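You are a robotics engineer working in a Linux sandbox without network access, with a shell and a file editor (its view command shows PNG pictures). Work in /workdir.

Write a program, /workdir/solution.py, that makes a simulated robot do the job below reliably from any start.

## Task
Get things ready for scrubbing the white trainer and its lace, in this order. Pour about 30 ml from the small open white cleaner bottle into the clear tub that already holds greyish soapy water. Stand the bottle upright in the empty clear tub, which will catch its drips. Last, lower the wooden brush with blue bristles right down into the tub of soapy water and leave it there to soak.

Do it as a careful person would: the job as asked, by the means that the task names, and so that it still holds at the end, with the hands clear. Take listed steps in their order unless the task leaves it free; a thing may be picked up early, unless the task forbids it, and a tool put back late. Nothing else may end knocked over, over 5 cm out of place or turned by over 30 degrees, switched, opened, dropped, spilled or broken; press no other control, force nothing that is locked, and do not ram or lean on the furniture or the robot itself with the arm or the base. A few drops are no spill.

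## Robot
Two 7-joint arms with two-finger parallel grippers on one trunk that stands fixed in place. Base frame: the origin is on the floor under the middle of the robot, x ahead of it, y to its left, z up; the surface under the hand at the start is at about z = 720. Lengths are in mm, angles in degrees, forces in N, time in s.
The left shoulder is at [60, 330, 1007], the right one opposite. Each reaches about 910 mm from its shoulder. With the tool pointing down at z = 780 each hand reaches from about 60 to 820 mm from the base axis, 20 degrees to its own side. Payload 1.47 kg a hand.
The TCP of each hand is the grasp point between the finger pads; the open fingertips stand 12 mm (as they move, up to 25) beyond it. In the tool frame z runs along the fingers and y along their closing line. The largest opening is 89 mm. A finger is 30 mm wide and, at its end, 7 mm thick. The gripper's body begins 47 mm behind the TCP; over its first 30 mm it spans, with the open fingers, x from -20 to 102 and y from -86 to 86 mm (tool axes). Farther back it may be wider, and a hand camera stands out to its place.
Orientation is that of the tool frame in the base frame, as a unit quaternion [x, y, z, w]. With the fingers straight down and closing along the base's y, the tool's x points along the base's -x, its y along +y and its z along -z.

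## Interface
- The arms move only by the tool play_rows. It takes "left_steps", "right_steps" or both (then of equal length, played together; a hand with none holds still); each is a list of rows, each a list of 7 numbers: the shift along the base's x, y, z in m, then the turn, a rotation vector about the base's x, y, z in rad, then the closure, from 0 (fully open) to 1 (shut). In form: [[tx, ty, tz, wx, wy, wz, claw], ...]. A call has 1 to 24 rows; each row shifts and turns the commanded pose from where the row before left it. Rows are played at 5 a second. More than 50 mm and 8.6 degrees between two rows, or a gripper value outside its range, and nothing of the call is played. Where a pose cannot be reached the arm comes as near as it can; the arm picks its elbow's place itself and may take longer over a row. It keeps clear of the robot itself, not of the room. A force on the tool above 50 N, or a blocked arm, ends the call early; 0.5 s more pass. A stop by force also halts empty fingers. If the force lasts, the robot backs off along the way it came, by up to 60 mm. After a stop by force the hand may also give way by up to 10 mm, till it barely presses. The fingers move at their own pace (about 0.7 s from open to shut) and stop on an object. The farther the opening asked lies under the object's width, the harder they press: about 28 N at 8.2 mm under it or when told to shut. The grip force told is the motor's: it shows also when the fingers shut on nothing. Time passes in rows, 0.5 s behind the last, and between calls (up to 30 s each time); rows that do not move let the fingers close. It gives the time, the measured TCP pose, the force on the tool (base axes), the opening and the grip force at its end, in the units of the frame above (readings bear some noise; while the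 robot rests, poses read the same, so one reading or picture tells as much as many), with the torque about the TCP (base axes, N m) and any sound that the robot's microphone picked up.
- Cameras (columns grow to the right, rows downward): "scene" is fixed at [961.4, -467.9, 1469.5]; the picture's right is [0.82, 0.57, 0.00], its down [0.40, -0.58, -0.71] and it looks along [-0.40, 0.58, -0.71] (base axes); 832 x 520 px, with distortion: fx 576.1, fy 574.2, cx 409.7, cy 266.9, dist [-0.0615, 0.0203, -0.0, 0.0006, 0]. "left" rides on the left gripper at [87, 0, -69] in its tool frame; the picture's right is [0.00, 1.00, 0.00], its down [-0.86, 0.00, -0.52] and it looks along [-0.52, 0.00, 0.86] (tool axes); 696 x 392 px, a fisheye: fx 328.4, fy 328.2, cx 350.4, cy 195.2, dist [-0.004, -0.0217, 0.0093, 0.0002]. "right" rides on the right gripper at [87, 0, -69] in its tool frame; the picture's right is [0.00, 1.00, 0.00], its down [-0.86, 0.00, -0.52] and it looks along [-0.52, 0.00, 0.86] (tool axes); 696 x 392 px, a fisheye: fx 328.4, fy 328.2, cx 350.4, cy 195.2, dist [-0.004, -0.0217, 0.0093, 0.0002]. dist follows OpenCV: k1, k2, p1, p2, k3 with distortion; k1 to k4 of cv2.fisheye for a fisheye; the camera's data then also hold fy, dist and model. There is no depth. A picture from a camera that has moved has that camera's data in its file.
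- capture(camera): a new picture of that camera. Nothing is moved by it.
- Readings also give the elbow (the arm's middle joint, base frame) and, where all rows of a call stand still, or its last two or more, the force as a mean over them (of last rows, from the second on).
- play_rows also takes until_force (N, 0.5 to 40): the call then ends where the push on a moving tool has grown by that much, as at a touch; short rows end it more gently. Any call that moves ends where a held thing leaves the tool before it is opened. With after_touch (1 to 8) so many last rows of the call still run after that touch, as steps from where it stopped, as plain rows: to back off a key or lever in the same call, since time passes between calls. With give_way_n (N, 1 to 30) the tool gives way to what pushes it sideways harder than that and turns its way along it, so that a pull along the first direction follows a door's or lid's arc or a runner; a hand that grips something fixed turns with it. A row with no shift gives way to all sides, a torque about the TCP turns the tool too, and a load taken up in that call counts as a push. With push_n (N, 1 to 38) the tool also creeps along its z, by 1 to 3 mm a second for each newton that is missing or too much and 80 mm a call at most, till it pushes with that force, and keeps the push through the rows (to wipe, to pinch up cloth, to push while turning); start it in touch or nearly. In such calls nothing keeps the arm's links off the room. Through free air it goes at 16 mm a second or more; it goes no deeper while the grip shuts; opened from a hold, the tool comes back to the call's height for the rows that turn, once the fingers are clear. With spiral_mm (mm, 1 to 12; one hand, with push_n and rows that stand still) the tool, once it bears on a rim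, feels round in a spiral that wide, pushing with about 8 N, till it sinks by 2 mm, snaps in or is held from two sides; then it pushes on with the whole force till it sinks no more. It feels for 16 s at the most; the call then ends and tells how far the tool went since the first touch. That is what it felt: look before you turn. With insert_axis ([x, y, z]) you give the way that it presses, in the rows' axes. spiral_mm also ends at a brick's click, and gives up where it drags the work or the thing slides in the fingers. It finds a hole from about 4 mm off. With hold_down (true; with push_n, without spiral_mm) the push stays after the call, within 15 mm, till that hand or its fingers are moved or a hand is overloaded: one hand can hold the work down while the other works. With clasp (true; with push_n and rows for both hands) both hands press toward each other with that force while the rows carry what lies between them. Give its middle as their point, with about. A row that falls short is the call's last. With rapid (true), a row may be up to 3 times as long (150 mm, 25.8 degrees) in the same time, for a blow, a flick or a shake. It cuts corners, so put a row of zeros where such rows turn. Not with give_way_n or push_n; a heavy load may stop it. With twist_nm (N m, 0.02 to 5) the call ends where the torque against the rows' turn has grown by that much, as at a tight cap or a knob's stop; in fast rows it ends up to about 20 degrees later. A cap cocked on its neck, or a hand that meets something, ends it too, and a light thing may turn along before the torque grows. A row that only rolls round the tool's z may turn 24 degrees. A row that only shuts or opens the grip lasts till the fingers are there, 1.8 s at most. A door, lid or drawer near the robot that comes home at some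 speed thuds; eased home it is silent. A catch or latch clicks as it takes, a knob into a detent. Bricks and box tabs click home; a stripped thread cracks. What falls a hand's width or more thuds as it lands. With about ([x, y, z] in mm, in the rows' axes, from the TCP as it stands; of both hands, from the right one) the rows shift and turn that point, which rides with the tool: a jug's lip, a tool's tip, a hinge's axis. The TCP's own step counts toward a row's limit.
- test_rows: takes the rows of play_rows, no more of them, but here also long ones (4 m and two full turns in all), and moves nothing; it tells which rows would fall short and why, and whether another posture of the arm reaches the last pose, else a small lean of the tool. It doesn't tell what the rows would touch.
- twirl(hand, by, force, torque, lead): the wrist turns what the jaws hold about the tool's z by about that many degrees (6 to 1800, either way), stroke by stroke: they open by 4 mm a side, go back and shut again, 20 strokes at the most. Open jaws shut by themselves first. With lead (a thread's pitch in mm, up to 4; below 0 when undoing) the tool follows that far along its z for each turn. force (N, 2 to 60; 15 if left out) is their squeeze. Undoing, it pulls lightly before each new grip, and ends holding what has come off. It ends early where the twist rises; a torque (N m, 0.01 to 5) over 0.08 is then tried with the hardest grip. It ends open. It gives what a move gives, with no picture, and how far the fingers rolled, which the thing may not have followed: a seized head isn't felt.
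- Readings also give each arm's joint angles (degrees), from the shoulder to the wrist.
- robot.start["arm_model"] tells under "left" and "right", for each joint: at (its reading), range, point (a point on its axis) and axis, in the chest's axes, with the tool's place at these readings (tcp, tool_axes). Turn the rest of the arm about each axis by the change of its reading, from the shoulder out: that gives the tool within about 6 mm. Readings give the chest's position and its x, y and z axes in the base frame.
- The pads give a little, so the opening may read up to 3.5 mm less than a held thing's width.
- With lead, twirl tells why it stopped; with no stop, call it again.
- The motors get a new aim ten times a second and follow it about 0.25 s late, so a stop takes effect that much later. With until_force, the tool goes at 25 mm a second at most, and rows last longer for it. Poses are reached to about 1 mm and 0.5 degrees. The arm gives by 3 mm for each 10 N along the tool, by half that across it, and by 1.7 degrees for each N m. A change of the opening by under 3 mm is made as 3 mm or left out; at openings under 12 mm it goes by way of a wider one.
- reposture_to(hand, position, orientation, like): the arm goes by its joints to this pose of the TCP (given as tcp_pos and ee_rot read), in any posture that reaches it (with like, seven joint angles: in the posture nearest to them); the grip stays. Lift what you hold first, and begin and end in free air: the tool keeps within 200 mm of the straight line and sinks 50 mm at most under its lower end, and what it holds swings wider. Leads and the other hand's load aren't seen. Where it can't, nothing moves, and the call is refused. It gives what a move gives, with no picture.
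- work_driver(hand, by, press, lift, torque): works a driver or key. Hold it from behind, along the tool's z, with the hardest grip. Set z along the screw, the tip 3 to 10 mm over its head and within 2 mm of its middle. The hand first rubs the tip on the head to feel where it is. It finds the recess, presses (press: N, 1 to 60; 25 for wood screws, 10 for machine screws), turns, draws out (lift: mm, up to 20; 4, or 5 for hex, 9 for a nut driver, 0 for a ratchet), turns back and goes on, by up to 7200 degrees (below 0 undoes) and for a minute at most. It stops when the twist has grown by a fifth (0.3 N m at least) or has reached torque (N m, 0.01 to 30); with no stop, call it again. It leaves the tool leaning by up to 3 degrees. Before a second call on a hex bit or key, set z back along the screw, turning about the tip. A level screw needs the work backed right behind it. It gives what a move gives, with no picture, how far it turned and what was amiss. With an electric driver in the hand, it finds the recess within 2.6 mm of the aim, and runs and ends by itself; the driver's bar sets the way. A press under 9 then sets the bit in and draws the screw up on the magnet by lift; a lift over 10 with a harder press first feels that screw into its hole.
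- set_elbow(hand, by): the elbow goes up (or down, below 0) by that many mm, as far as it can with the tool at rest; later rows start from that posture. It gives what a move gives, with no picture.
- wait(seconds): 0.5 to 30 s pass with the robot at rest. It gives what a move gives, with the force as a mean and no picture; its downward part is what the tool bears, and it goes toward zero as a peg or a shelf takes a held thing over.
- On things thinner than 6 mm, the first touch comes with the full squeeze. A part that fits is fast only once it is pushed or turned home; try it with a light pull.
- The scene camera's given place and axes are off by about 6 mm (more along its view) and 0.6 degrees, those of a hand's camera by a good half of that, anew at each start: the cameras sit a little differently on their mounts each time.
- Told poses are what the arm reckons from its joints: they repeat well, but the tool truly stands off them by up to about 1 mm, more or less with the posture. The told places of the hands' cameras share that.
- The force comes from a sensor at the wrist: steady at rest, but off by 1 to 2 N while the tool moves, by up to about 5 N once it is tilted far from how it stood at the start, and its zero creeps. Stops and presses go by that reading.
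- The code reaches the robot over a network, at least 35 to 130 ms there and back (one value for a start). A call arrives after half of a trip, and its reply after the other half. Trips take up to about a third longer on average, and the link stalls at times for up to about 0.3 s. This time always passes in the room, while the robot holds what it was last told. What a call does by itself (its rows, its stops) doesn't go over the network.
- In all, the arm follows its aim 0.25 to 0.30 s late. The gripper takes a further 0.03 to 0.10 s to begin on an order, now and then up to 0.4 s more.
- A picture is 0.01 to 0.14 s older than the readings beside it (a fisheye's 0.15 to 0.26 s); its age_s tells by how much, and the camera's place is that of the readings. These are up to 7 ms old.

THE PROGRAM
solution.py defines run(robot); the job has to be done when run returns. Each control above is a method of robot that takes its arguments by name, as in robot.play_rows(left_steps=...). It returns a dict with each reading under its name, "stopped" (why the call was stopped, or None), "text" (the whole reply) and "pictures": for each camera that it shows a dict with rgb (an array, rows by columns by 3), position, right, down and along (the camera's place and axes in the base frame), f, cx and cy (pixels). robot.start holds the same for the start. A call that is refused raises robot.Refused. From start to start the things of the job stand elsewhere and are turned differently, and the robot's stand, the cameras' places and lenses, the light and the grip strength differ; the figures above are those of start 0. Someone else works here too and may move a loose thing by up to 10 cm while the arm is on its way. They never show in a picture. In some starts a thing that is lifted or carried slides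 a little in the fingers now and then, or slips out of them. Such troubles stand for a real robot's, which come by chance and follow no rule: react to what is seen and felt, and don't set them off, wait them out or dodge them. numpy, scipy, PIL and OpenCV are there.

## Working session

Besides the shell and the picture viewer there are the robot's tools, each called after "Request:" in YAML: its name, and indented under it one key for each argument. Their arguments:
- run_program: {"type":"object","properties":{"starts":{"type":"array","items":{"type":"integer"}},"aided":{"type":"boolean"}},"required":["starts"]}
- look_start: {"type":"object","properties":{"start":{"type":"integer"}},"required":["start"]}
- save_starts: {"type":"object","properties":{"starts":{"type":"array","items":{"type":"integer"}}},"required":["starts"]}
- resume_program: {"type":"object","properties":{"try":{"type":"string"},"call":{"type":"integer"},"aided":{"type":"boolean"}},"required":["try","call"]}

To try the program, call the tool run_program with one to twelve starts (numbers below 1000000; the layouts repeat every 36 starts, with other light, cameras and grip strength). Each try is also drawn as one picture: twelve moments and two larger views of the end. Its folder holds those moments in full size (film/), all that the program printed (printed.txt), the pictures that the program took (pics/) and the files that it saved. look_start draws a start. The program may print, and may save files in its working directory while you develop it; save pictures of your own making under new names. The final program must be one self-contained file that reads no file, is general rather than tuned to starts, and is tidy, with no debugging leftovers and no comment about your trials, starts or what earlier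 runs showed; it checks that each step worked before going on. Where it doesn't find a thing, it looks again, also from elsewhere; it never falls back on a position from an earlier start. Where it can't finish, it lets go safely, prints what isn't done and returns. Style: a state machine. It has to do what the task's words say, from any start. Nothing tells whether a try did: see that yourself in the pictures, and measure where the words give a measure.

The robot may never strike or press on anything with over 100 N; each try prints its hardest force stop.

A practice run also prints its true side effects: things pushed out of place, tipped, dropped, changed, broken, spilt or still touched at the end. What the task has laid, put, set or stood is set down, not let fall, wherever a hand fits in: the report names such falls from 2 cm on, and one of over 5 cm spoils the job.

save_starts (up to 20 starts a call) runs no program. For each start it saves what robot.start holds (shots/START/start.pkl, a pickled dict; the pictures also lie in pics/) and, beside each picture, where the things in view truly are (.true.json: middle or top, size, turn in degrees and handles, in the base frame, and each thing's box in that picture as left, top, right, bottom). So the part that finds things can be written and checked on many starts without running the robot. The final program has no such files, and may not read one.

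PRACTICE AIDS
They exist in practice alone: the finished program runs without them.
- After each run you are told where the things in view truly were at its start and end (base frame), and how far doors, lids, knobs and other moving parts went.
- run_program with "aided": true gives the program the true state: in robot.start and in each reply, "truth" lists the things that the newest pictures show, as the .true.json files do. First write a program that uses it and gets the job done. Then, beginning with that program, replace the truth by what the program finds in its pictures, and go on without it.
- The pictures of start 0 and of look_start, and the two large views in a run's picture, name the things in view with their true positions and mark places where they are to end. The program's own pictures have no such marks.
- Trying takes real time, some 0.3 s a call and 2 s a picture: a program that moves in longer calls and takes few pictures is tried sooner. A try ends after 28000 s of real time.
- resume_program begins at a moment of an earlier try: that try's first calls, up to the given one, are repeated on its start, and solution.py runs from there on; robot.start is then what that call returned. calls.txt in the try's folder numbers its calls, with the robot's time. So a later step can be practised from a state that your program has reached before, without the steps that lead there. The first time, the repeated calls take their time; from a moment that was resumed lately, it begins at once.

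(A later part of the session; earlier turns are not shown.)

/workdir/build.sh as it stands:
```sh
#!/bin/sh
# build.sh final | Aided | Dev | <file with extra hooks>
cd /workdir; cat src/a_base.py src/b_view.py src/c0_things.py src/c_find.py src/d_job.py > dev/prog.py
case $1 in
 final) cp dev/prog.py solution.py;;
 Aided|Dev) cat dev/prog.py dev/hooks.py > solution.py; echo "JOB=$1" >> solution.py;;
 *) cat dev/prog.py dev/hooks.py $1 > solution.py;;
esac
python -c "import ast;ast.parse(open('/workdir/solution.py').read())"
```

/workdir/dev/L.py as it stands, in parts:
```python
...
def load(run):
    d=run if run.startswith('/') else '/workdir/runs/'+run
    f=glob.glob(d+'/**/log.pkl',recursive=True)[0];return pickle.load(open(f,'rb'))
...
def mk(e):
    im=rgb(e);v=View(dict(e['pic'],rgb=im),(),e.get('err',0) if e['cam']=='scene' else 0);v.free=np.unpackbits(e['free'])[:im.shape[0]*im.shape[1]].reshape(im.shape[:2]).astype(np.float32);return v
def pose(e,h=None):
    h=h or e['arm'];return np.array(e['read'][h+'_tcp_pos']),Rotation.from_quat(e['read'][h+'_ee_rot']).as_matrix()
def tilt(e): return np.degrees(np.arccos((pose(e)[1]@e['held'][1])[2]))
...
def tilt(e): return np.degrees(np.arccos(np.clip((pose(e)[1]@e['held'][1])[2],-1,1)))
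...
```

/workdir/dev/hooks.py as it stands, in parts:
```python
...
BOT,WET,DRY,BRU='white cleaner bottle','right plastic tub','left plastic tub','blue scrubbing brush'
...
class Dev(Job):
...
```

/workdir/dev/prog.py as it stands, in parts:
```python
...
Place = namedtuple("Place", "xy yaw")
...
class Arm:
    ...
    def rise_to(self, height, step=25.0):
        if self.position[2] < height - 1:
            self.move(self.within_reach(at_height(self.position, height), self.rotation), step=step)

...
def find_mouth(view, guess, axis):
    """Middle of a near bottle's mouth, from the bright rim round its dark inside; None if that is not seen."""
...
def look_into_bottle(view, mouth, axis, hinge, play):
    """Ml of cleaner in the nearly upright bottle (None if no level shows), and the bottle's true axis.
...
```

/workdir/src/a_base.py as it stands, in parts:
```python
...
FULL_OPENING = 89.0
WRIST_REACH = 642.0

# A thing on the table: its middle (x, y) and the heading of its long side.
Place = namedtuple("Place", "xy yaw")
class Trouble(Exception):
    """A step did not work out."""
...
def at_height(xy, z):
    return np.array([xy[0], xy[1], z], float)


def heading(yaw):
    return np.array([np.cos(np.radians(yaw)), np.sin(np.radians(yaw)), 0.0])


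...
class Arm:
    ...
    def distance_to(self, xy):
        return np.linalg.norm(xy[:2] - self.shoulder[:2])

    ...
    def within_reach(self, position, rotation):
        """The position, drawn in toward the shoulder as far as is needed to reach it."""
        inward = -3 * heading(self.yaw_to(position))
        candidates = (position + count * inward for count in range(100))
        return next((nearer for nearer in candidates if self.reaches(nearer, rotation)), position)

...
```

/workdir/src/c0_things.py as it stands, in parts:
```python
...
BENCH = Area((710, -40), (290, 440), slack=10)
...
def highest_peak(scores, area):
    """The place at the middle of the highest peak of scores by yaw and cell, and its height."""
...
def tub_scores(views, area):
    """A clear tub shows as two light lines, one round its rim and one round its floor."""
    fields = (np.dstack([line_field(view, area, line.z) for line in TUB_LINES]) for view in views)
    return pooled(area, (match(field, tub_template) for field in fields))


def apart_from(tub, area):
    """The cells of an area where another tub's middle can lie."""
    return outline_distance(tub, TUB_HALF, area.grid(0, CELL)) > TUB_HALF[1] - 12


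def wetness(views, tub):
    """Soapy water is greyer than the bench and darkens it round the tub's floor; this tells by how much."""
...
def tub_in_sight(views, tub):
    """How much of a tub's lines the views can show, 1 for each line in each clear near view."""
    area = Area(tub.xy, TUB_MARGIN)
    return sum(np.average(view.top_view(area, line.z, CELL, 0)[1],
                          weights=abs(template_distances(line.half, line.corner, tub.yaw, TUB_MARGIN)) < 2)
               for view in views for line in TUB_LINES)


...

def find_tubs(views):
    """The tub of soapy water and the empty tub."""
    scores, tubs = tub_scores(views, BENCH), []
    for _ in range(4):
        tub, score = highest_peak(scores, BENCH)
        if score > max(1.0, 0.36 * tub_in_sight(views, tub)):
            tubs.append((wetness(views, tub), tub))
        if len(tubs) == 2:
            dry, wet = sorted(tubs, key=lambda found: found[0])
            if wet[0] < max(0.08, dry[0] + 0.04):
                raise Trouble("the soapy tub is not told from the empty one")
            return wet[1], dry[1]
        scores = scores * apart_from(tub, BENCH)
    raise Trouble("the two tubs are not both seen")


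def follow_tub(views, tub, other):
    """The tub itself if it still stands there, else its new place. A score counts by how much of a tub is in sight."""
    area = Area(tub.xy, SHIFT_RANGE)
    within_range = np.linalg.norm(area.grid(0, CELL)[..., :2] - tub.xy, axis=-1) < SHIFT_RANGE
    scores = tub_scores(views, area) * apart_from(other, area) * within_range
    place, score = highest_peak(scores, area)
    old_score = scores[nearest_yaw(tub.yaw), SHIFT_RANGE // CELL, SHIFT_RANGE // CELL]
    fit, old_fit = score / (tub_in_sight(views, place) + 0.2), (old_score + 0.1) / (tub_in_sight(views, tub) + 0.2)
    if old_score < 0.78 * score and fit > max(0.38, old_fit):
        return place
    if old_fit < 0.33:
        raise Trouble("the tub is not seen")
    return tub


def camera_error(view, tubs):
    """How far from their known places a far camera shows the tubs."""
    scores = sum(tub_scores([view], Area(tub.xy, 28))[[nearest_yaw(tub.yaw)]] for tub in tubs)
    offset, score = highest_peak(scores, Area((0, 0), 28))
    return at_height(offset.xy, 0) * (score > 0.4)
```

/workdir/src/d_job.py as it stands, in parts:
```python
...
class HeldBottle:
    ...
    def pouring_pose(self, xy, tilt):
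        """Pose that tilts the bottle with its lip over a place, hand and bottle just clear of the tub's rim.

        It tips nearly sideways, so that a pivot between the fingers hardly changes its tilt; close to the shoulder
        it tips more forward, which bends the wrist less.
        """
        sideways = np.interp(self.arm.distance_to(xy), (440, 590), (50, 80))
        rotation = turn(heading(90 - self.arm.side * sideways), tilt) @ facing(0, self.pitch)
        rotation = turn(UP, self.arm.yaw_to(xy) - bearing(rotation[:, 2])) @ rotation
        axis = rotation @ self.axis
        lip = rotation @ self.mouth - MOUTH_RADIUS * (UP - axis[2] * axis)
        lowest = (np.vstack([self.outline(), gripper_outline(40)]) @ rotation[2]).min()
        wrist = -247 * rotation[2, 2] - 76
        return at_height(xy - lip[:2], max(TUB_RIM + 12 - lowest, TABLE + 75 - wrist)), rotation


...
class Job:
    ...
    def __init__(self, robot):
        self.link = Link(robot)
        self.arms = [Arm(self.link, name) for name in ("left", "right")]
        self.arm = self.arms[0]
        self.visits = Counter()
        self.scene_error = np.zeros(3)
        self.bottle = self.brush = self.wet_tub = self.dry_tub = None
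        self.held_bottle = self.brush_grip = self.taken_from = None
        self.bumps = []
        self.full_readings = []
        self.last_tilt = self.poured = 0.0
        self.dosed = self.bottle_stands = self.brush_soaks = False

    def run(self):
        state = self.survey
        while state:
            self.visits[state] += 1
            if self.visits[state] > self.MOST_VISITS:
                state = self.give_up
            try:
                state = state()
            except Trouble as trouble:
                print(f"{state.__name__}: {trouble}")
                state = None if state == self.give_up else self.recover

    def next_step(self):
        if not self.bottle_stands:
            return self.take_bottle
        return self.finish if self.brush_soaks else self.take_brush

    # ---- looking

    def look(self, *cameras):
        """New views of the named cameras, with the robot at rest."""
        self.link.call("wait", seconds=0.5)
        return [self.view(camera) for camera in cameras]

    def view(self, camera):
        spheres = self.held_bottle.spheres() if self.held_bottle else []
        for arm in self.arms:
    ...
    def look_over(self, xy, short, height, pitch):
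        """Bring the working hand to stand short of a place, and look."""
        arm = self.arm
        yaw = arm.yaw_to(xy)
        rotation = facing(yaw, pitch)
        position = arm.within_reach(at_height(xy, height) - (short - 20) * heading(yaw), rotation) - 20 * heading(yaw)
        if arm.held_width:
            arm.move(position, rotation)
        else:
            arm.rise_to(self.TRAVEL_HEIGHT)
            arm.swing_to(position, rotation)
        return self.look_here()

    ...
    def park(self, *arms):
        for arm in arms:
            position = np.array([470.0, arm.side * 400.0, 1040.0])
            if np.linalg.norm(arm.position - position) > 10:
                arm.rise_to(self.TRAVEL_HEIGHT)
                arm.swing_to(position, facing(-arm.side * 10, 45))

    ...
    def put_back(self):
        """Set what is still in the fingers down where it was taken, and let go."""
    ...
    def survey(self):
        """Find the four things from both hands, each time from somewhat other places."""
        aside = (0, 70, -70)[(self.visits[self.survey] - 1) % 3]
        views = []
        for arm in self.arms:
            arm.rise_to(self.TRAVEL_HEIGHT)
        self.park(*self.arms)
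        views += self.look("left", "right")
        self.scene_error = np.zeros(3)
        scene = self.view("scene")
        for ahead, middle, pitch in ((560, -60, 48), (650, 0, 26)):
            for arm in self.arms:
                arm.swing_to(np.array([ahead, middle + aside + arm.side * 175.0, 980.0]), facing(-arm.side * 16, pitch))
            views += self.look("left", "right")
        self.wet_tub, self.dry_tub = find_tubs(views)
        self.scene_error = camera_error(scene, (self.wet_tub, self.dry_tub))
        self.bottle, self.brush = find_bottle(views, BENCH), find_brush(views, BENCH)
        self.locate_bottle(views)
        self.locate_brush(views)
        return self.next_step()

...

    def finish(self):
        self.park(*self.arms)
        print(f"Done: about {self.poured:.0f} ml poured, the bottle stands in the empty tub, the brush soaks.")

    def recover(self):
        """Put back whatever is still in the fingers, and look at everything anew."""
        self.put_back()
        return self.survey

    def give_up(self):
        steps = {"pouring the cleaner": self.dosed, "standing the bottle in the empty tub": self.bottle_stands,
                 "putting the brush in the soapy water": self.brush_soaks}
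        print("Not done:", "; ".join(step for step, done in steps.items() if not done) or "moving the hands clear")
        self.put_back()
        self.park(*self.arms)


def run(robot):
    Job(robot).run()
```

View /workdir/view/a.png

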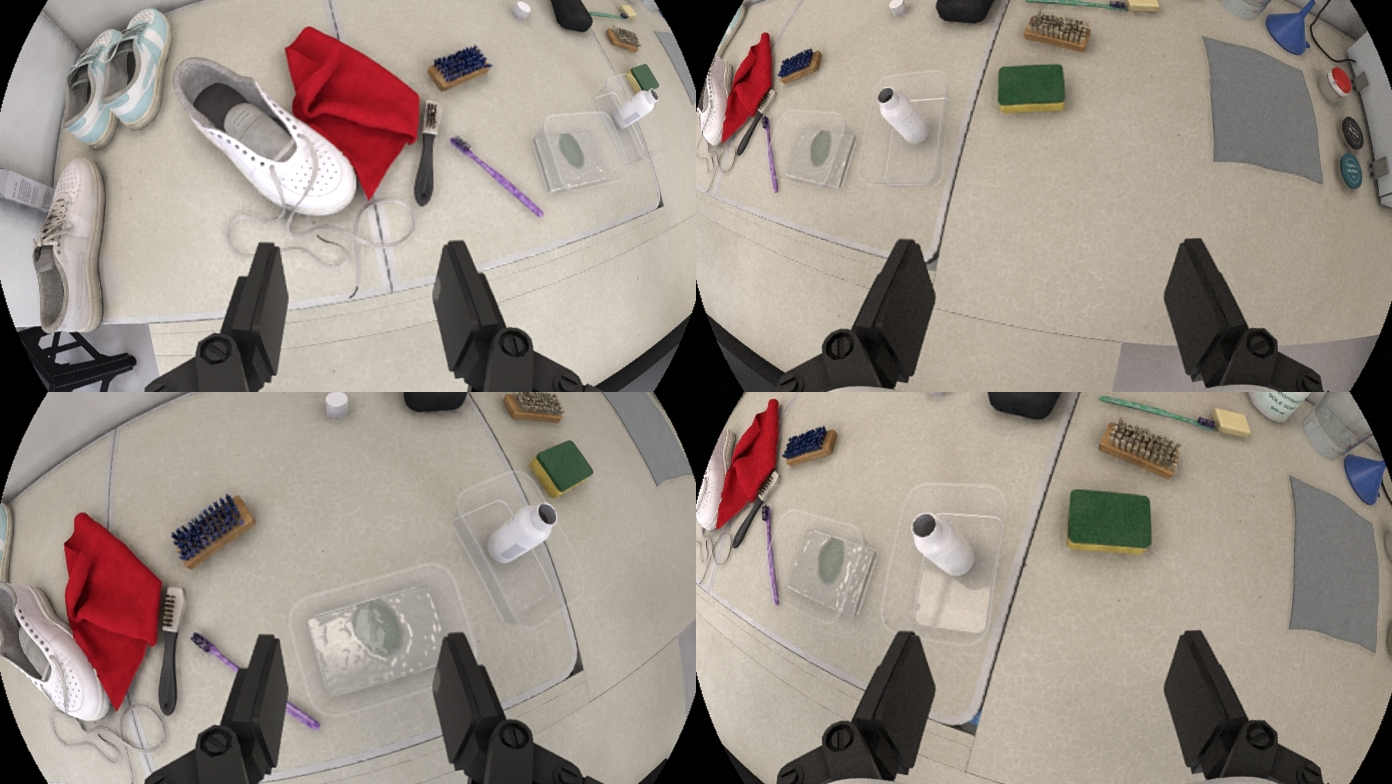

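```bash
cd /workdir; python - <<'E'
p='/workdir/src/c0_things.py';s=open(p).read()
a=s.index('def find_tubs');b=s.index('def follow_tub')
s=s[:a]+'''def find_tubs(views):
    scores, tubs = tub_scores(views, BENCH), []
    for _ in range(4):
        tub, score = highest_peak(scores, BENCH)
        if score > max(1.0, 0.36 * tub_in_sight(views, tub)):
            tubs.append(tub)
        if len(tubs) == 2:
            return tubs
        scores = scores * apart_from(tub, BENCH)
    raise Trouble("the two tubs are not both seen")


def wet_then_dry(views, tubs):
    """The two tubs, the one with the soapy water first."""
    first, second = (wetness(views, tub) for tub in tubs)
    if max(first, second) < 0.08 or abs(first - second) < 0.04:
        raise Trouble("the soapy tub is not told from the empty one")
    return tubs if first > second else tubs[::-1]


'''+s[b:]
open(p,'w').write(s)

p='/workdir/src/d_job.py';s=open(p).read()
s=s.replace('''        self.wet_tub, self.dry_tub = find_tubs(views)
        self.scene_error = camera_error(scene, (self.wet_tub, self.dry_tub))
''','''        tubs = find_tubs(views)
        if self.wet_tub:
            self.wet_tub, self.dry_tub = sorted(tubs, key=lambda tub: tub.xy @ (self.dry_tub.xy - self.wet_tub.xy))
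        else:
            self.wet_tub, self.dry_tub = wet_then_dry(views, tubs)
        self.scene_error = camera_error(scene, tubs)
''')
s=s.replace('''        """Bring the working hand to stand short of a place, and look."""
        arm = self.arm
''','''        """Bring the working hand to stand short of a place, but not so near that the arm winds up, and look."""
        arm = self.arm
        short = min(short, arm.distance_to(xy) - NEAREST_REACH + 20)
''')
s=s.replace('''        position = arm.within_reach(at_height(xy, height) - (short - 20) * heading(yaw), rotation) - 20 * heading(yaw)
''','''        position = arm.within_reach(at_height(xy, height) - (short - 20) * heading(yaw), rotation) - 20 * heading(yaw)
''').replace("arm.distance_to(xy) - NEAREST_REACH + 20)","arm.distance_to(xy) - NEAREST_REACH)")
s=s.replace('''        state = self.survey
        while state:
            self.visits[state] += 1
            if self.visits[state] > self.MOST_VISITS:
                state = self.give_up
            try:
                state = state()
            except Trouble as trouble:
                print(f"{state.__name__}: {trouble}")
                state = None if state == self.give_up else self.recover

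    def next_step(self):
        if not self.bottle_stands:
            return self.take_bottle
        return self.finish if self.brush_soaks else self.take_brush
''','''        state = self.survey
        while state and self.visits[self.withdraw] < self.MOST_VISITS:
            if self.visits[state] == self.MOST_VISITS:
                state = self.withdraw
            self.visits[state] += 1
            try:
                state = state()
            except Trouble as trouble:
                print(f"{state.__name__}: {trouble}")
                state = self.withdraw if state == self.withdraw else self.recover
        self.report()

    def next_step(self):
        if not self.bottle_stands:
            return self.take_bottle
        return self.withdraw if self.brush_soaks else self.take_brush

    def report(self):
        steps = {"pouring the cleaner": self.dosed, "standing the bottle in the empty tub": self.bottle_stands,
                 "putting the brush in the soapy water": self.brush_soaks, "moving the hands clear": self.hands_clear}
        if all(steps.values()):
            print(f"Done: about {self.poured:.0f} ml poured, the bottle stands in the empty tub, the brush soaks.")
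        else:
            print("Not done:", "; ".join(step for step, done in steps.items() if not done))
''')
s=s.replace("self.dosed = self.bottle_stands = self.brush_soaks = False","self.dosed = self.bottle_stands = self.brush_soaks = self.hands_clear = False")
a=s.index('    def finish(self):');b=s.index('def run(robot)')
s=s[:a]+'''    def recover(self):
        """Put back whatever is still in the fingers, and look at everything anew."""
        self.put_back()
        return self.survey

    def withdraw(self):
        """The last state, whether the job is done or given up: empty the hand and move both hands clear."""
        self.put_back()
        self.park(*self.arms)
        self.hands_clear = True


'''+s[b:]
open(p,'w').write(s)
p='/workdir/src/a_base.py';s=open(p).read()
s=s.replace("WRIST_REACH = 642.0\n","WRIST_REACH = 642.0\nNEAREST_REACH = 470.0\n")
open(p,'w').write(s)
E
grep -n "def put_back" -B6 -A18 src/d_job.py
```

```text
298-
299-    def let_go(self, opening):
300-        self.held_bottle = None
301-        self.arm.open_to(opening)
302-        self.arm.rise_to(TABLE + 165, step=10)
303-
304:    def put_back(self):
305-        """Set what is still in the fingers down where it was taken, and let go."""
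306-        arm = self.arm
307-        if arm.closure == 1 and arm.opening > 10:
308-            arm.held_width = None
309-            position, rotation = self.taken_from
310-            if self.held_bottle:
311-                if self.held_bottle.tilt > 25:
312-                    self.tilt_bottle(0, 4)
313-                rotation = facing(bearing(rotation[:, 2]), self.held_bottle.pitch)
314-            if np.linalg.norm(arm.position[:2] - position[:2]) > 25:
315-                arm.rise_to(self.CARRY_HEIGHT)
316-                arm.move(arm.within_reach(at_height(position, self.CARRY_HEIGHT), rotation), rotation)
317-            arm.lower_onto(position, rotation, np.inf)
318-        self.let_go(max(arm.opening, 58))
319-
320-    # ---- states
321-
322-    def survey(self):
```

View /workdir/runs/021_start1001/film.png

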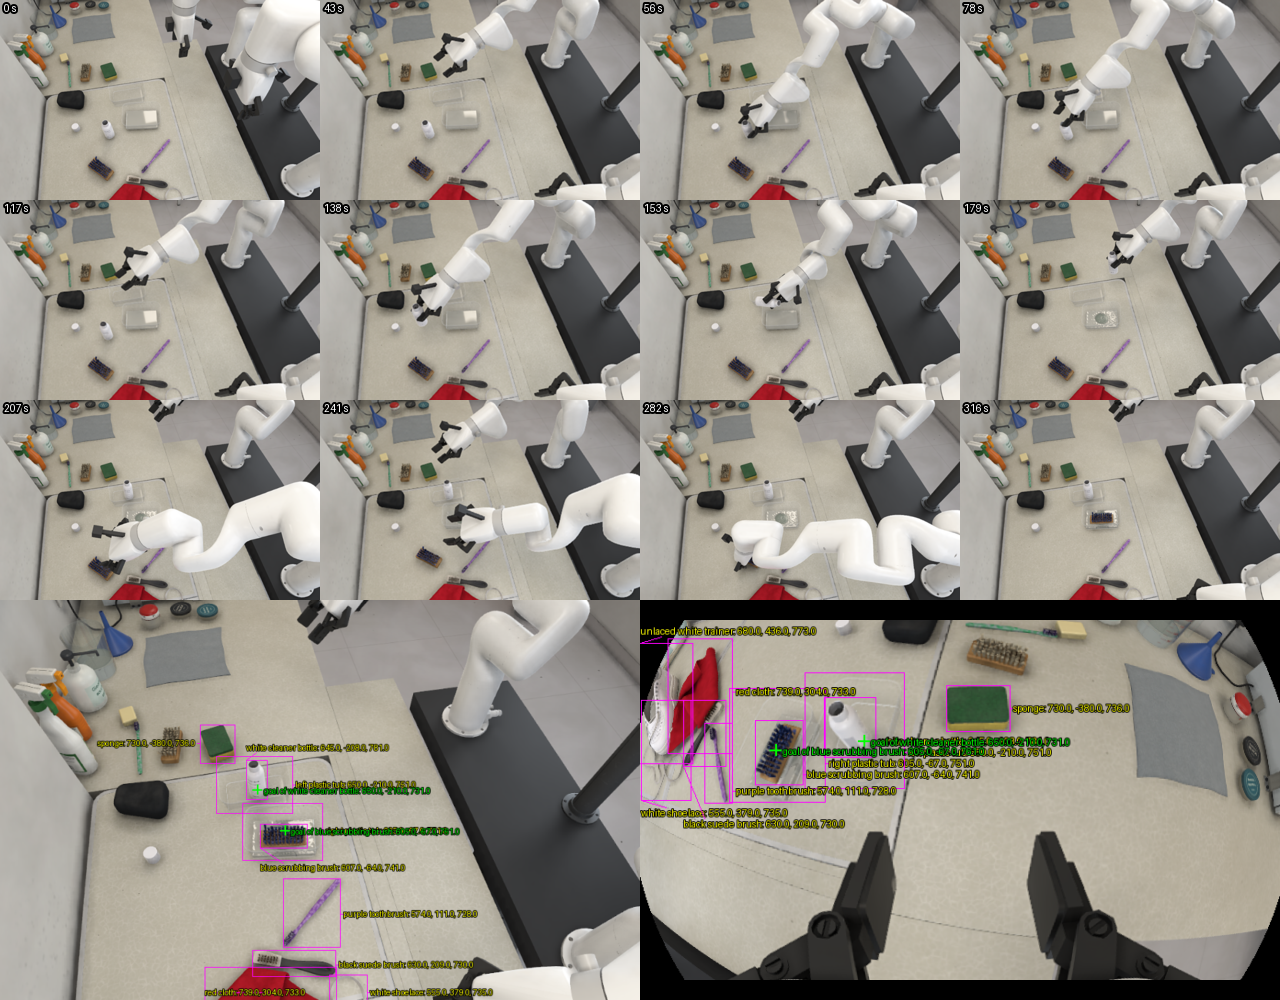

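```bash
cd /workdir; cat > dev/x5.py <<'E'
real_follow=follow_tub
class X(Dev):
    def pour(s):
        global follow_tub
        s.bench=s.arm.name=='left'
        if s.bench:
            follow_tub=lambda views,tub,other: tub
            s.arm.rise_to(925);s.wet_tub=Place(s.arm.shoulder[:2]+470*heading(-35)[:2],0)
        n=Dev.pour(s)
        return None if n==s.stand_bottle and s.bench else n
JOB=X
E
./build.sh dev/x5.py
```

```text
(no output)
```

Request:
run_program:
  starts: [1004,68,104,69,63,48]
  aided: true

```text
start 1004: the program ran to its end; ended at 172 s after 105 calls; force stops 0; side effects: none; picture: runs/023_start1004/film.png
truly, at the start (base frame, mm): white cleaner bottle middle [927.0, -175.0, 777.0], turned 63.0 degrees; right plastic tub middle [526.0, -233.0, 751.0], turned -89.0 degrees; left plastic tub middle [612.0, -367.0, 751.0], turned 86.0 degrees; blue scrubbing brush middle [733.0, -65.0, 737.0], turned -18.0 degrees; purple toothbrush middle [574.0, -39.0, 728.0], turned 40.0 degrees; white shoelace middle [555.0, 229.0, 735.0]; black suede brush middle [630.0, 59.0, 730.0], turned -20.0 degrees
truly, at the end (base frame, mm): white cleaner bottle middle [613.0, -367.0, 781.0], turned 49.0 degrees; right plastic tub middle [526.0, -233.0, 751.0], turned -89.0 degrees; left plastic tub middle [612.0, -367.0, 751.0], turned 86.0 degrees; blue scrubbing brush middle [525.0, -234.0, 741.0], turned 1.0 degrees; lace loop middle [590.0, 617.0, 813.0]; lace end middle [607.0, 643.0, 814.0]; white shoelace middle [555.0, 229.0, 735.0]; lace loop middle [574.0, 669.0, 817.0]; unlaced white trainer middle [680.0, 286.0, 773.0], turned -138.0 degrees; laced white trainer middle [584.0, 640.0, 777.0], turned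 -2.0 degrees; sponge middle [730.0, -530.0, 736.0]
truly, parts that move: spray bottle trigger turns from 0 (shut) to 20 (open) degrees: -0 at the start, -0 to -0 on the way, -0 at the end
Done: about 30 ml poured, the bottle stands in the empty tub, the brush soaks.
[53.6, 52.3] [(0.0, 53.0), (93.5, 23.2), (93.5, 23.8)]

start 68: the program ran to its end; ended at 182 s after 106 calls; force stops 0; side effects: none; picture: runs/023_start68/film.png
truly, at the start (base frame, mm): white cleaner bottle middle [927.0, -175.0, 777.0], turned 63.0 degrees; right plastic tub middle [526.0, -233.0, 751.0], turned -89.0 degrees; left plastic tub middle [612.0, -367.0, 751.0], turned 86.0 degrees; blue scrubbing brush middle [733.0, -65.0, 737.0], turned -18.0 degrees; purple toothbrush middle [574.0, -38.0, 728.0], turned 40.0 degrees; sponge middle [730.0, -530.0, 736.0]; black suede brush middle [630.0, 59.0, 730.0], turned -20.0 degrees
truly, at the end (base frame, mm): white cleaner bottle middle [613.0, -365.0, 781.0], turned 50.0 degrees; right plastic tub middle [526.0, -232.0, 751.0], turned -89.0 degrees; left plastic tub middle [612.0, -367.0, 751.0], turned 86.0 degrees; blue scrubbing brush middle [524.0, -229.0, 741.0], turned 1.0 degrees; white shoelace middle [555.0, 230.0, 735.0]; unlaced white trainer middle [680.0, 286.0, 773.0], turned -138.0 degrees; laced white trainer middle [584.0, 640.0, 777.0], turned -2.0 degrees; sponge middle [730.0, -530.0, 736.0]
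truly, parts that move: spray bottle trigger turns from 0 (shut) to 20 (open) degrees: -0 at the start, -0 to -0 on the way, -0 at the end
Done: about 30 ml poured, the bottle stands in the empty tub, the brush soaks.
[46.0, 45.2] [(0.0, 45.6), (96.3, 15.6), (96.3, 15.6)]

start 104: the program ran to its end; ended at 230 s after 142 calls; force stops 0; side effects: none; picture: runs/023_start104/film.png
truly, at the start (base frame, mm): white cleaner bottle middle [927.0, -175.0, 777.0], turned 63.0 degrees; right plastic tub middle [526.0, -233.0, 751.0], turned -89.0 degrees; left plastic tub middle [612.0, -367.0, 751.0], turned 86.0 degrees; blue scrubbing brush middle [733.0, -65.0, 737.0], turned -18.0 degrees; purple toothbrush middle [574.0, -38.0, 728.0], turned 40.0 degrees; black suede brush middle [630.0, 59.0, 730.0], turned -20.0 degrees; white shoelace middle [555.0, 230.0, 735.0]; red cloth middle [739.0, 154.0, 733.0], its own corners [[571.0, 159.0, 743.0], [752.0, 144.0, 725.0], [830.0, 237.0, 723.0], [788.0, 163.0, 773.0]], 45% lying open; unlaced white trainer middle [680.0, 286.0, 773.0], turned -138.0 degrees; sponge middle [730.0, -530.0, 736.0]
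truly, at the end (base frame, mm): white cleaner bottle middle [611.0, -369.0, 781.0], turned 42.0 degrees; right plastic tub middle [526.0, -233.0, 751.0], turned -89.0 degrees; left plastic tub middle [612.0, -367.0, 751.0], turned 86.0 degrees; blue scrubbing brush middle [523.0, -234.0, 741.0], turned 0.0 degrees; lace loop middle [590.0, 617.0, 813.0]; lace end middle [607.0, 643.0, 814.0]; white shoelace middle [555.0, 230.0, 735.0]; unlaced white trainer middle [680.0, 286.0, 773.0], turned -138.0 degrees; laced white trainer middle [584.0, 640.0, 777.0], turned -2.0 degrees; sponge middle [730.0, -530.0, 736.0]
truly, parts that move: spray bottle trigger turns from 0 (shut) to 20 (open) degrees: -0 at the start, -0 to -0 on the way, -0 at the end
soak_brush: the held thing has slipped
Done: about 34 ml poured, the bottle stands in the empty tub, the brush soaks.
[54.7, 50.9] [(0.0, 52.8), (93.6, 19.3), (93.6, 21.6)]

start 69: the program ran to its end; ended at 114 s after 69 calls; force stops 0; side effects: spilled 37 ml or g; cleaner bottle is still touched; something was spilt; picture: runs/023_start69/film.png
truly, at the start (base frame, mm): white cleaner bottle middle [878.0, 72.0, 777.0], turned 165.0 degrees; right plastic tub middle [630.0, 10.0, 751.0], turned 0.0 degrees; left plastic tub middle [723.0, -178.0, 751.0], turned -76.0 degrees; blue scrubbing brush middle [770.0, 137.0, 737.0], turned -150.0 degrees
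truly, at the end (base frame, mm): white cleaner bottle middle [452.0, 56.0, 900.0], turned 145.0 degrees; right plastic tub middle [630.0, 10.0, 751.0], turned 0.0 degrees; left plastic tub middle [723.0, -178.0, 751.0], turned -76.0 degrees; blue scrubbing brush middle [770.0, 137.0, 737.0], turned -150.0 degrees; purple toothbrush middle [624.0, 161.0, 728.0], turned 40.0 degrees; black suede brush middle [680.0, 259.0, 730.0], turned -20.0 degrees; sponge middle [780.0, -330.0, 736.0]; white shoelace middle [605.0, 429.0, 735.0]
Not done: standing the bottle in the empty tub; putting the brush in the soapy water; moving the hands clear
[56.0, 53.8] [(0.0, 54.9), (0.0, 54.9), (92.8, 24.9)]

start 63: the program ran to its end; ended at 97 s after 55 calls; force stops 0; side effects: spilled 30 ml or g; cleaner bottle is still touched; something was spilt; picture: runs/023_start63/film.png
truly, at the start (base frame, mm): white cleaner bottle middle [819.0, 44.0, 777.0], turned -128.0 degrees; right plastic tub middle [593.0, -32.0, 751.0], turned 90.0 degrees; left plastic tub middle [656.0, -175.0, 751.0], turned -83.0 degrees; blue scrubbing brush middle [789.0, 149.0, 737.0], turned 76.0 degrees; purple toothbrush middle [574.0, 161.0, 728.0], turned 40.0 degrees; black suede brush middle [630.0, 259.0, 730.0], turned -20.0 degrees; white shoelace middle [555.0, 429.0, 735.0]
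truly, at the end (base frame, mm): white cleaner bottle middle [451.0, 57.0, 910.0], turned -142.0 degrees; right plastic tub middle [593.0, -32.0, 751.0], turned 90.0 degrees; left plastic tub middle [656.0, -175.0, 751.0], turned -83.0 degrees; blue scrubbing brush middle [789.0, 149.0, 737.0], turned 76.0 degrees; purple toothbrush middle [574.0, 161.0, 728.0], turned 40.0 degrees; black suede brush middle [630.0, 259.0, 730.0], turned -20.0 degrees; sponge middle [730.0, -330.0, 736.0]; white shoelace middle [555.0, 429.0, 735.0]
truly, parts that move: spray bottle trigger turns from 0 (shut) to 20 (open) degrees: -0 at the start, -0 to -0 on the way, -0 at the end
Not done: standing the bottle in the empty tub; putting the brush in the soapy water; moving the hands clear
[44.3, 43.4] [(0.0, 43.9), (97.0, 13.9)]

start 48: the program ran to its end; ended at 94 s after 54 calls; force stops 0; side effects: spilled 32 ml or g; cleaner bottle is still touched; something was spilt; picture: runs/023_start48/film.png
truly, at the start (base frame, mm): white cleaner bottle middle [904.0, 66.0, 777.0], turned -5.0 degrees; right plastic tub middle [613.0, -12.0, 751.0], turned -76.0 degrees; left plastic tub middle [659.0, -190.0, 751.0], turned -104.0 degrees; blue scrubbing brush middle [808.0, 166.0, 737.0], turned 113.0 degrees; purple toothbrush middle [574.0, 161.0, 728.0], turned 40.0 degrees; black suede brush middle [630.0, 259.0, 730.0], turned -20.0 degrees; white shoelace middle [555.0, 429.0, 735.0]
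truly, at the end (base frame, mm): white cleaner bottle middle [455.0, 52.0, 910.0], turned -24.0 degrees; right plastic tub middle [613.0, -12.0, 751.0], turned -76.0 degrees; left plastic tub middle [659.0, -190.0, 751.0], turned -104.0 degrees; blue scrubbing brush middle [808.0, 166.0, 737.0], turned 113.0 degrees; purple toothbrush middle [574.0, 161.0, 728.0], turned 40.0 degrees; black suede brush middle [630.0, 259.0, 730.0], turned -20.0 degrees; sponge middle [730.0, -330.0, 736.0]; white shoelace middle [555.0, 429.0, 735.0]
truly, parts that move: spray bottle trigger turns from 0 (shut) to 20 (open) degrees: -0 at the start, -0 to -0 on the way, -0 at the end
Not done: standing the bottle in the empty tub; putting the brush in the soapy water; moving the hands clear
[62.1, 61.4] [(0.0, 61.7), (90.8, 28.5)]
```

```bash
cd /workdir/dev; cat > t_g.py <<'E'
from L import *
for r in sys.argv[1:]:
    log,moves,doses=load(r);print(r)
    for i,e in enumerate(log):
        if e['held'] is not None and e['cam']!='scene':
            v=mk(e);p,R=pose(e);m=find_mouth(v,p+R@e['held'][0],R@e['held'][1])
            s=''
            if m is not None and tilt(e)<20:
                try:
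                    c,ax=look_into_bottle(v,m,R@e['held'][1],R[:,1],4);s='%s off %.1f'%(c and round(c,1),np.linalg.norm(np.cross(v.origin-m,ax)))
                except Trouble as t: s=str(t)
            print('  ',i,e['stack'][-3:-1],'tilt %.1f/%s'%(tilt(e),e['truth'][BOT].get('tilt')),m is not None and np.round(R.T@(m-p),1),s)
E
python t_g.py 023_start69 023_start104; python - <<'E'
from L import *
for r in ('023_start1004','023_start104'):
    log,moves,doses=load(r)
    for n,st,x in moves:
        if n=='play_rows' and ('pour' in st or 'look_over' in st or 'soak_brush' in st): print(st[-3:-1],np.round(x['right_tcp_pos']),np.round(x['right_joint angles']),x['right_grip_width'],x['stopped'] and x['stopped'][:90])
E
```

```text
023_start69
   13 ['run', 'take_bottle'] tilt 0.0/0 [ 39.4  -0.8 -20. ] 55.9 off 13.4
   14 ['run', 'take_bottle'] tilt 0.5/0 [ 39.3  -1.  -20.2] 56.3 off 13.3
   15 ['look_over', 'look_here'] tilt 0.5/1 [ 35.6  -0.7 -19.5] 54.2 off 10.3
   17 ['pour', 'look_here'] tilt 64.5/63 [ 32.6  -0.3 -17.5] 
   19 ['look_over', 'look_here'] tilt 0.2/3 [ 30.7  -0.9 -17.3] None off 2.8
   21 ['look_over', 'look_here'] tilt 0.1/2 [ 30.9  -0.7 -17.1] None off 1.1
   23 ['pour', 'look_here'] tilt 64.3/67 [ 32.6  -0.4 -17.4] 
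   25 ['look_over', 'look_here'] tilt 0.2/1 [ 29.9  -1.  -18.4] None off 0.9
023_start104
   13 ['run', 'take_bottle'] tilt 0.0/0 [ 39.    0.4 -19.4] 54.7 off 12.1
   14 ['run', 'take_bottle'] tilt 0.0/0 [ 39.   -0.3 -19.3] 54.7 off 12.1
   15 ['look_over', 'look_here'] tilt 0.2/0 [ 38.6  -0.2 -20.2] 50.9 off 11.2
   17 ['pour', 'look_here'] tilt 65.0/65 [ 37.9   0.6 -20.1] 
   19 ['look_over', 'look_here'] tilt 0.3/0 [ 38.   -0.1 -21.3] 19.3 off 10.4
   21 ['look_over', 'look_here'] tilt 0.3/0 [ 37.7  -0.7 -20.9] 21.5 off 10.5
   23 ['stand_bottle', 'look_here'] tilt 0.0/0 [ 37.4  -0.6 -20.8] 21.5 off 10.5
['look_over', 'move'] [ 520. -234.  925.] [ 14.  -3.  -2. 164.   0. -35.   0.] 40.3 None
['pour', 'move'] [ 518. -234.  862.] [ 14.  14.  -2. 162.  -1. -51.   1.] 40.3 None
['pour', 'tilt_bottle'] [ 550. -274.  845.] [ 15.  17. -16. 155. -17. -43. -77.] 40.3 None
['pour', 'tilt_bottle'] [ 558. -267.  838.] [  19.   36.  -17.  152.  -11.  -74. -104.] 40.3 None
['pour', 'tilt_bottle'] [ 516. -233.  860.] [ 10.  14.   2. 162.   0. -51.  -0.] 40.3 None
['look_over', 'move'] [ 519. -234.  925.] [ 10.  -3.   2. 164.  -0. -35.   0.] 40.3 None
['look_over', 'move'] [ 530. -361.  925.] [  2.  -3.  -5. 163.   2. -35.  -1.] 40.3 None
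['rise_to', 'move'] [ 604. -365.  960.] [  2.   2.  -6. 148.   1. -24.  -0.] 58.3 None
['rise_to', 'move'] [724. -68. 890.] [ 27.  59. -12.  41.   8.  78.  38.] 43.9 None
['soak_brush', 'move'] [ 525. -231.  905.] [ 26.   3. -14. 125.   1.  49.  10.] 43.9 None
['soak_brush', 'move'] [ 524. -232.  838.] [ 25.  10. -13. 129.   2.  38.  10.] 43.9 None
['lower_onto', 'move'] [ 523. -233.  769.] [ 24.  19. -11. 130.   6.  28.   6.] 43.9 None
['lower_onto', 'move'] [ 525. -233.  754.] [ 23.  22. -10. 130.   7.  26.   6.] 43.9 stopped in row 10 (right hand): the force on the tool changed by as much as was asked; the
['let_go', 'open_to'] [ 525. -233.  754.] [ 23.  22. -10. 130.   8.  26.   5.] 51.6 None
['look_over', 'move'] [ 520. -234.  926.] [ 14.  -3.  -3. 164.  -0. -36.   0.] 40.1 None
['pour', 'move'] [ 516. -234.  865.] [ 10.  13.   2. 163.   0. -51.  -0.] 40.1 None
['pour', 'tilt_bottle'] [ 545. -272.  845.] [ 11.  16. -11. 156. -16. -42. -79.] 40.1 None
['pour', 'tilt_bottle'] [ 552. -261.  837.] [  19.   35.  -15.  153.   -9.  -74. -106.] 40.1 None
['pour', 'tilt_bottle'] [ 517. -234.  866.] [  9.  13.   2. 163.  -0. -51.   0.] 40.1 None
['look_over', 'move'] [ 520. -233.  925.] [  9.  -3.   3. 164.   0. -36.  -0.] 40.1 None
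['look_over', 'move'] [ 529. -362.  925.] [  2.  -3.  -5. 164.   1. -36.  -1.] 40.1 None
['rise_to', 'move'] [ 604. -367.  960.] [  1.   2.  -5. 148.  -1. -26.   1.] 58.0 None
['rise_to', 'move'] [723. -64. 891.] [ 27.  58. -11.  42.   8.  77.  38.] 0.0 stopped in row 4 (right hand): the held thing left the tool; the commanded pose is now the
['rise_to', 'move'] [715. -70. 888.] [25. 59. -9. 41.  8. 81. 38.] 44.1 None
['soak_brush', 'move'] [ 522. -234.  903.] [ 26.   5. -14. 123.   1.  53.  10.] 44.1 None
['soak_brush', 'move'] [ 523. -233.  838.] [ 25.  11. -13. 126.   4.  42.   9.] 44.1 None
['lower_onto', 'move'] [ 522. -233.  770.] [ 23.  20. -11. 128.   7.  32.   6.] 44.1 None
['lower_onto', 'move'] [ 523. -233.  755.] [ 23.  22. -11. 128.   8.  30.   6.] 44.1 stopped in row 9 (right hand): the force on the tool changed by as much as was asked; the 
['let_go', 'open_to'] [ 522. -233.  755.] [ 23.  22. -11. 128.   8.  31.   6.] 52.4 None
```

```bash
cd /workdir; sed -i 's/(440, 590), (50, 80))/(440, 590), (58, 80))/' src/d_job.py; grep -n "sideways = " src/d_job.py; ./build.sh final
```

```text
127:        sideways = np.interp(self.arm.distance_to(xy), (440, 590), (58, 80))
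```

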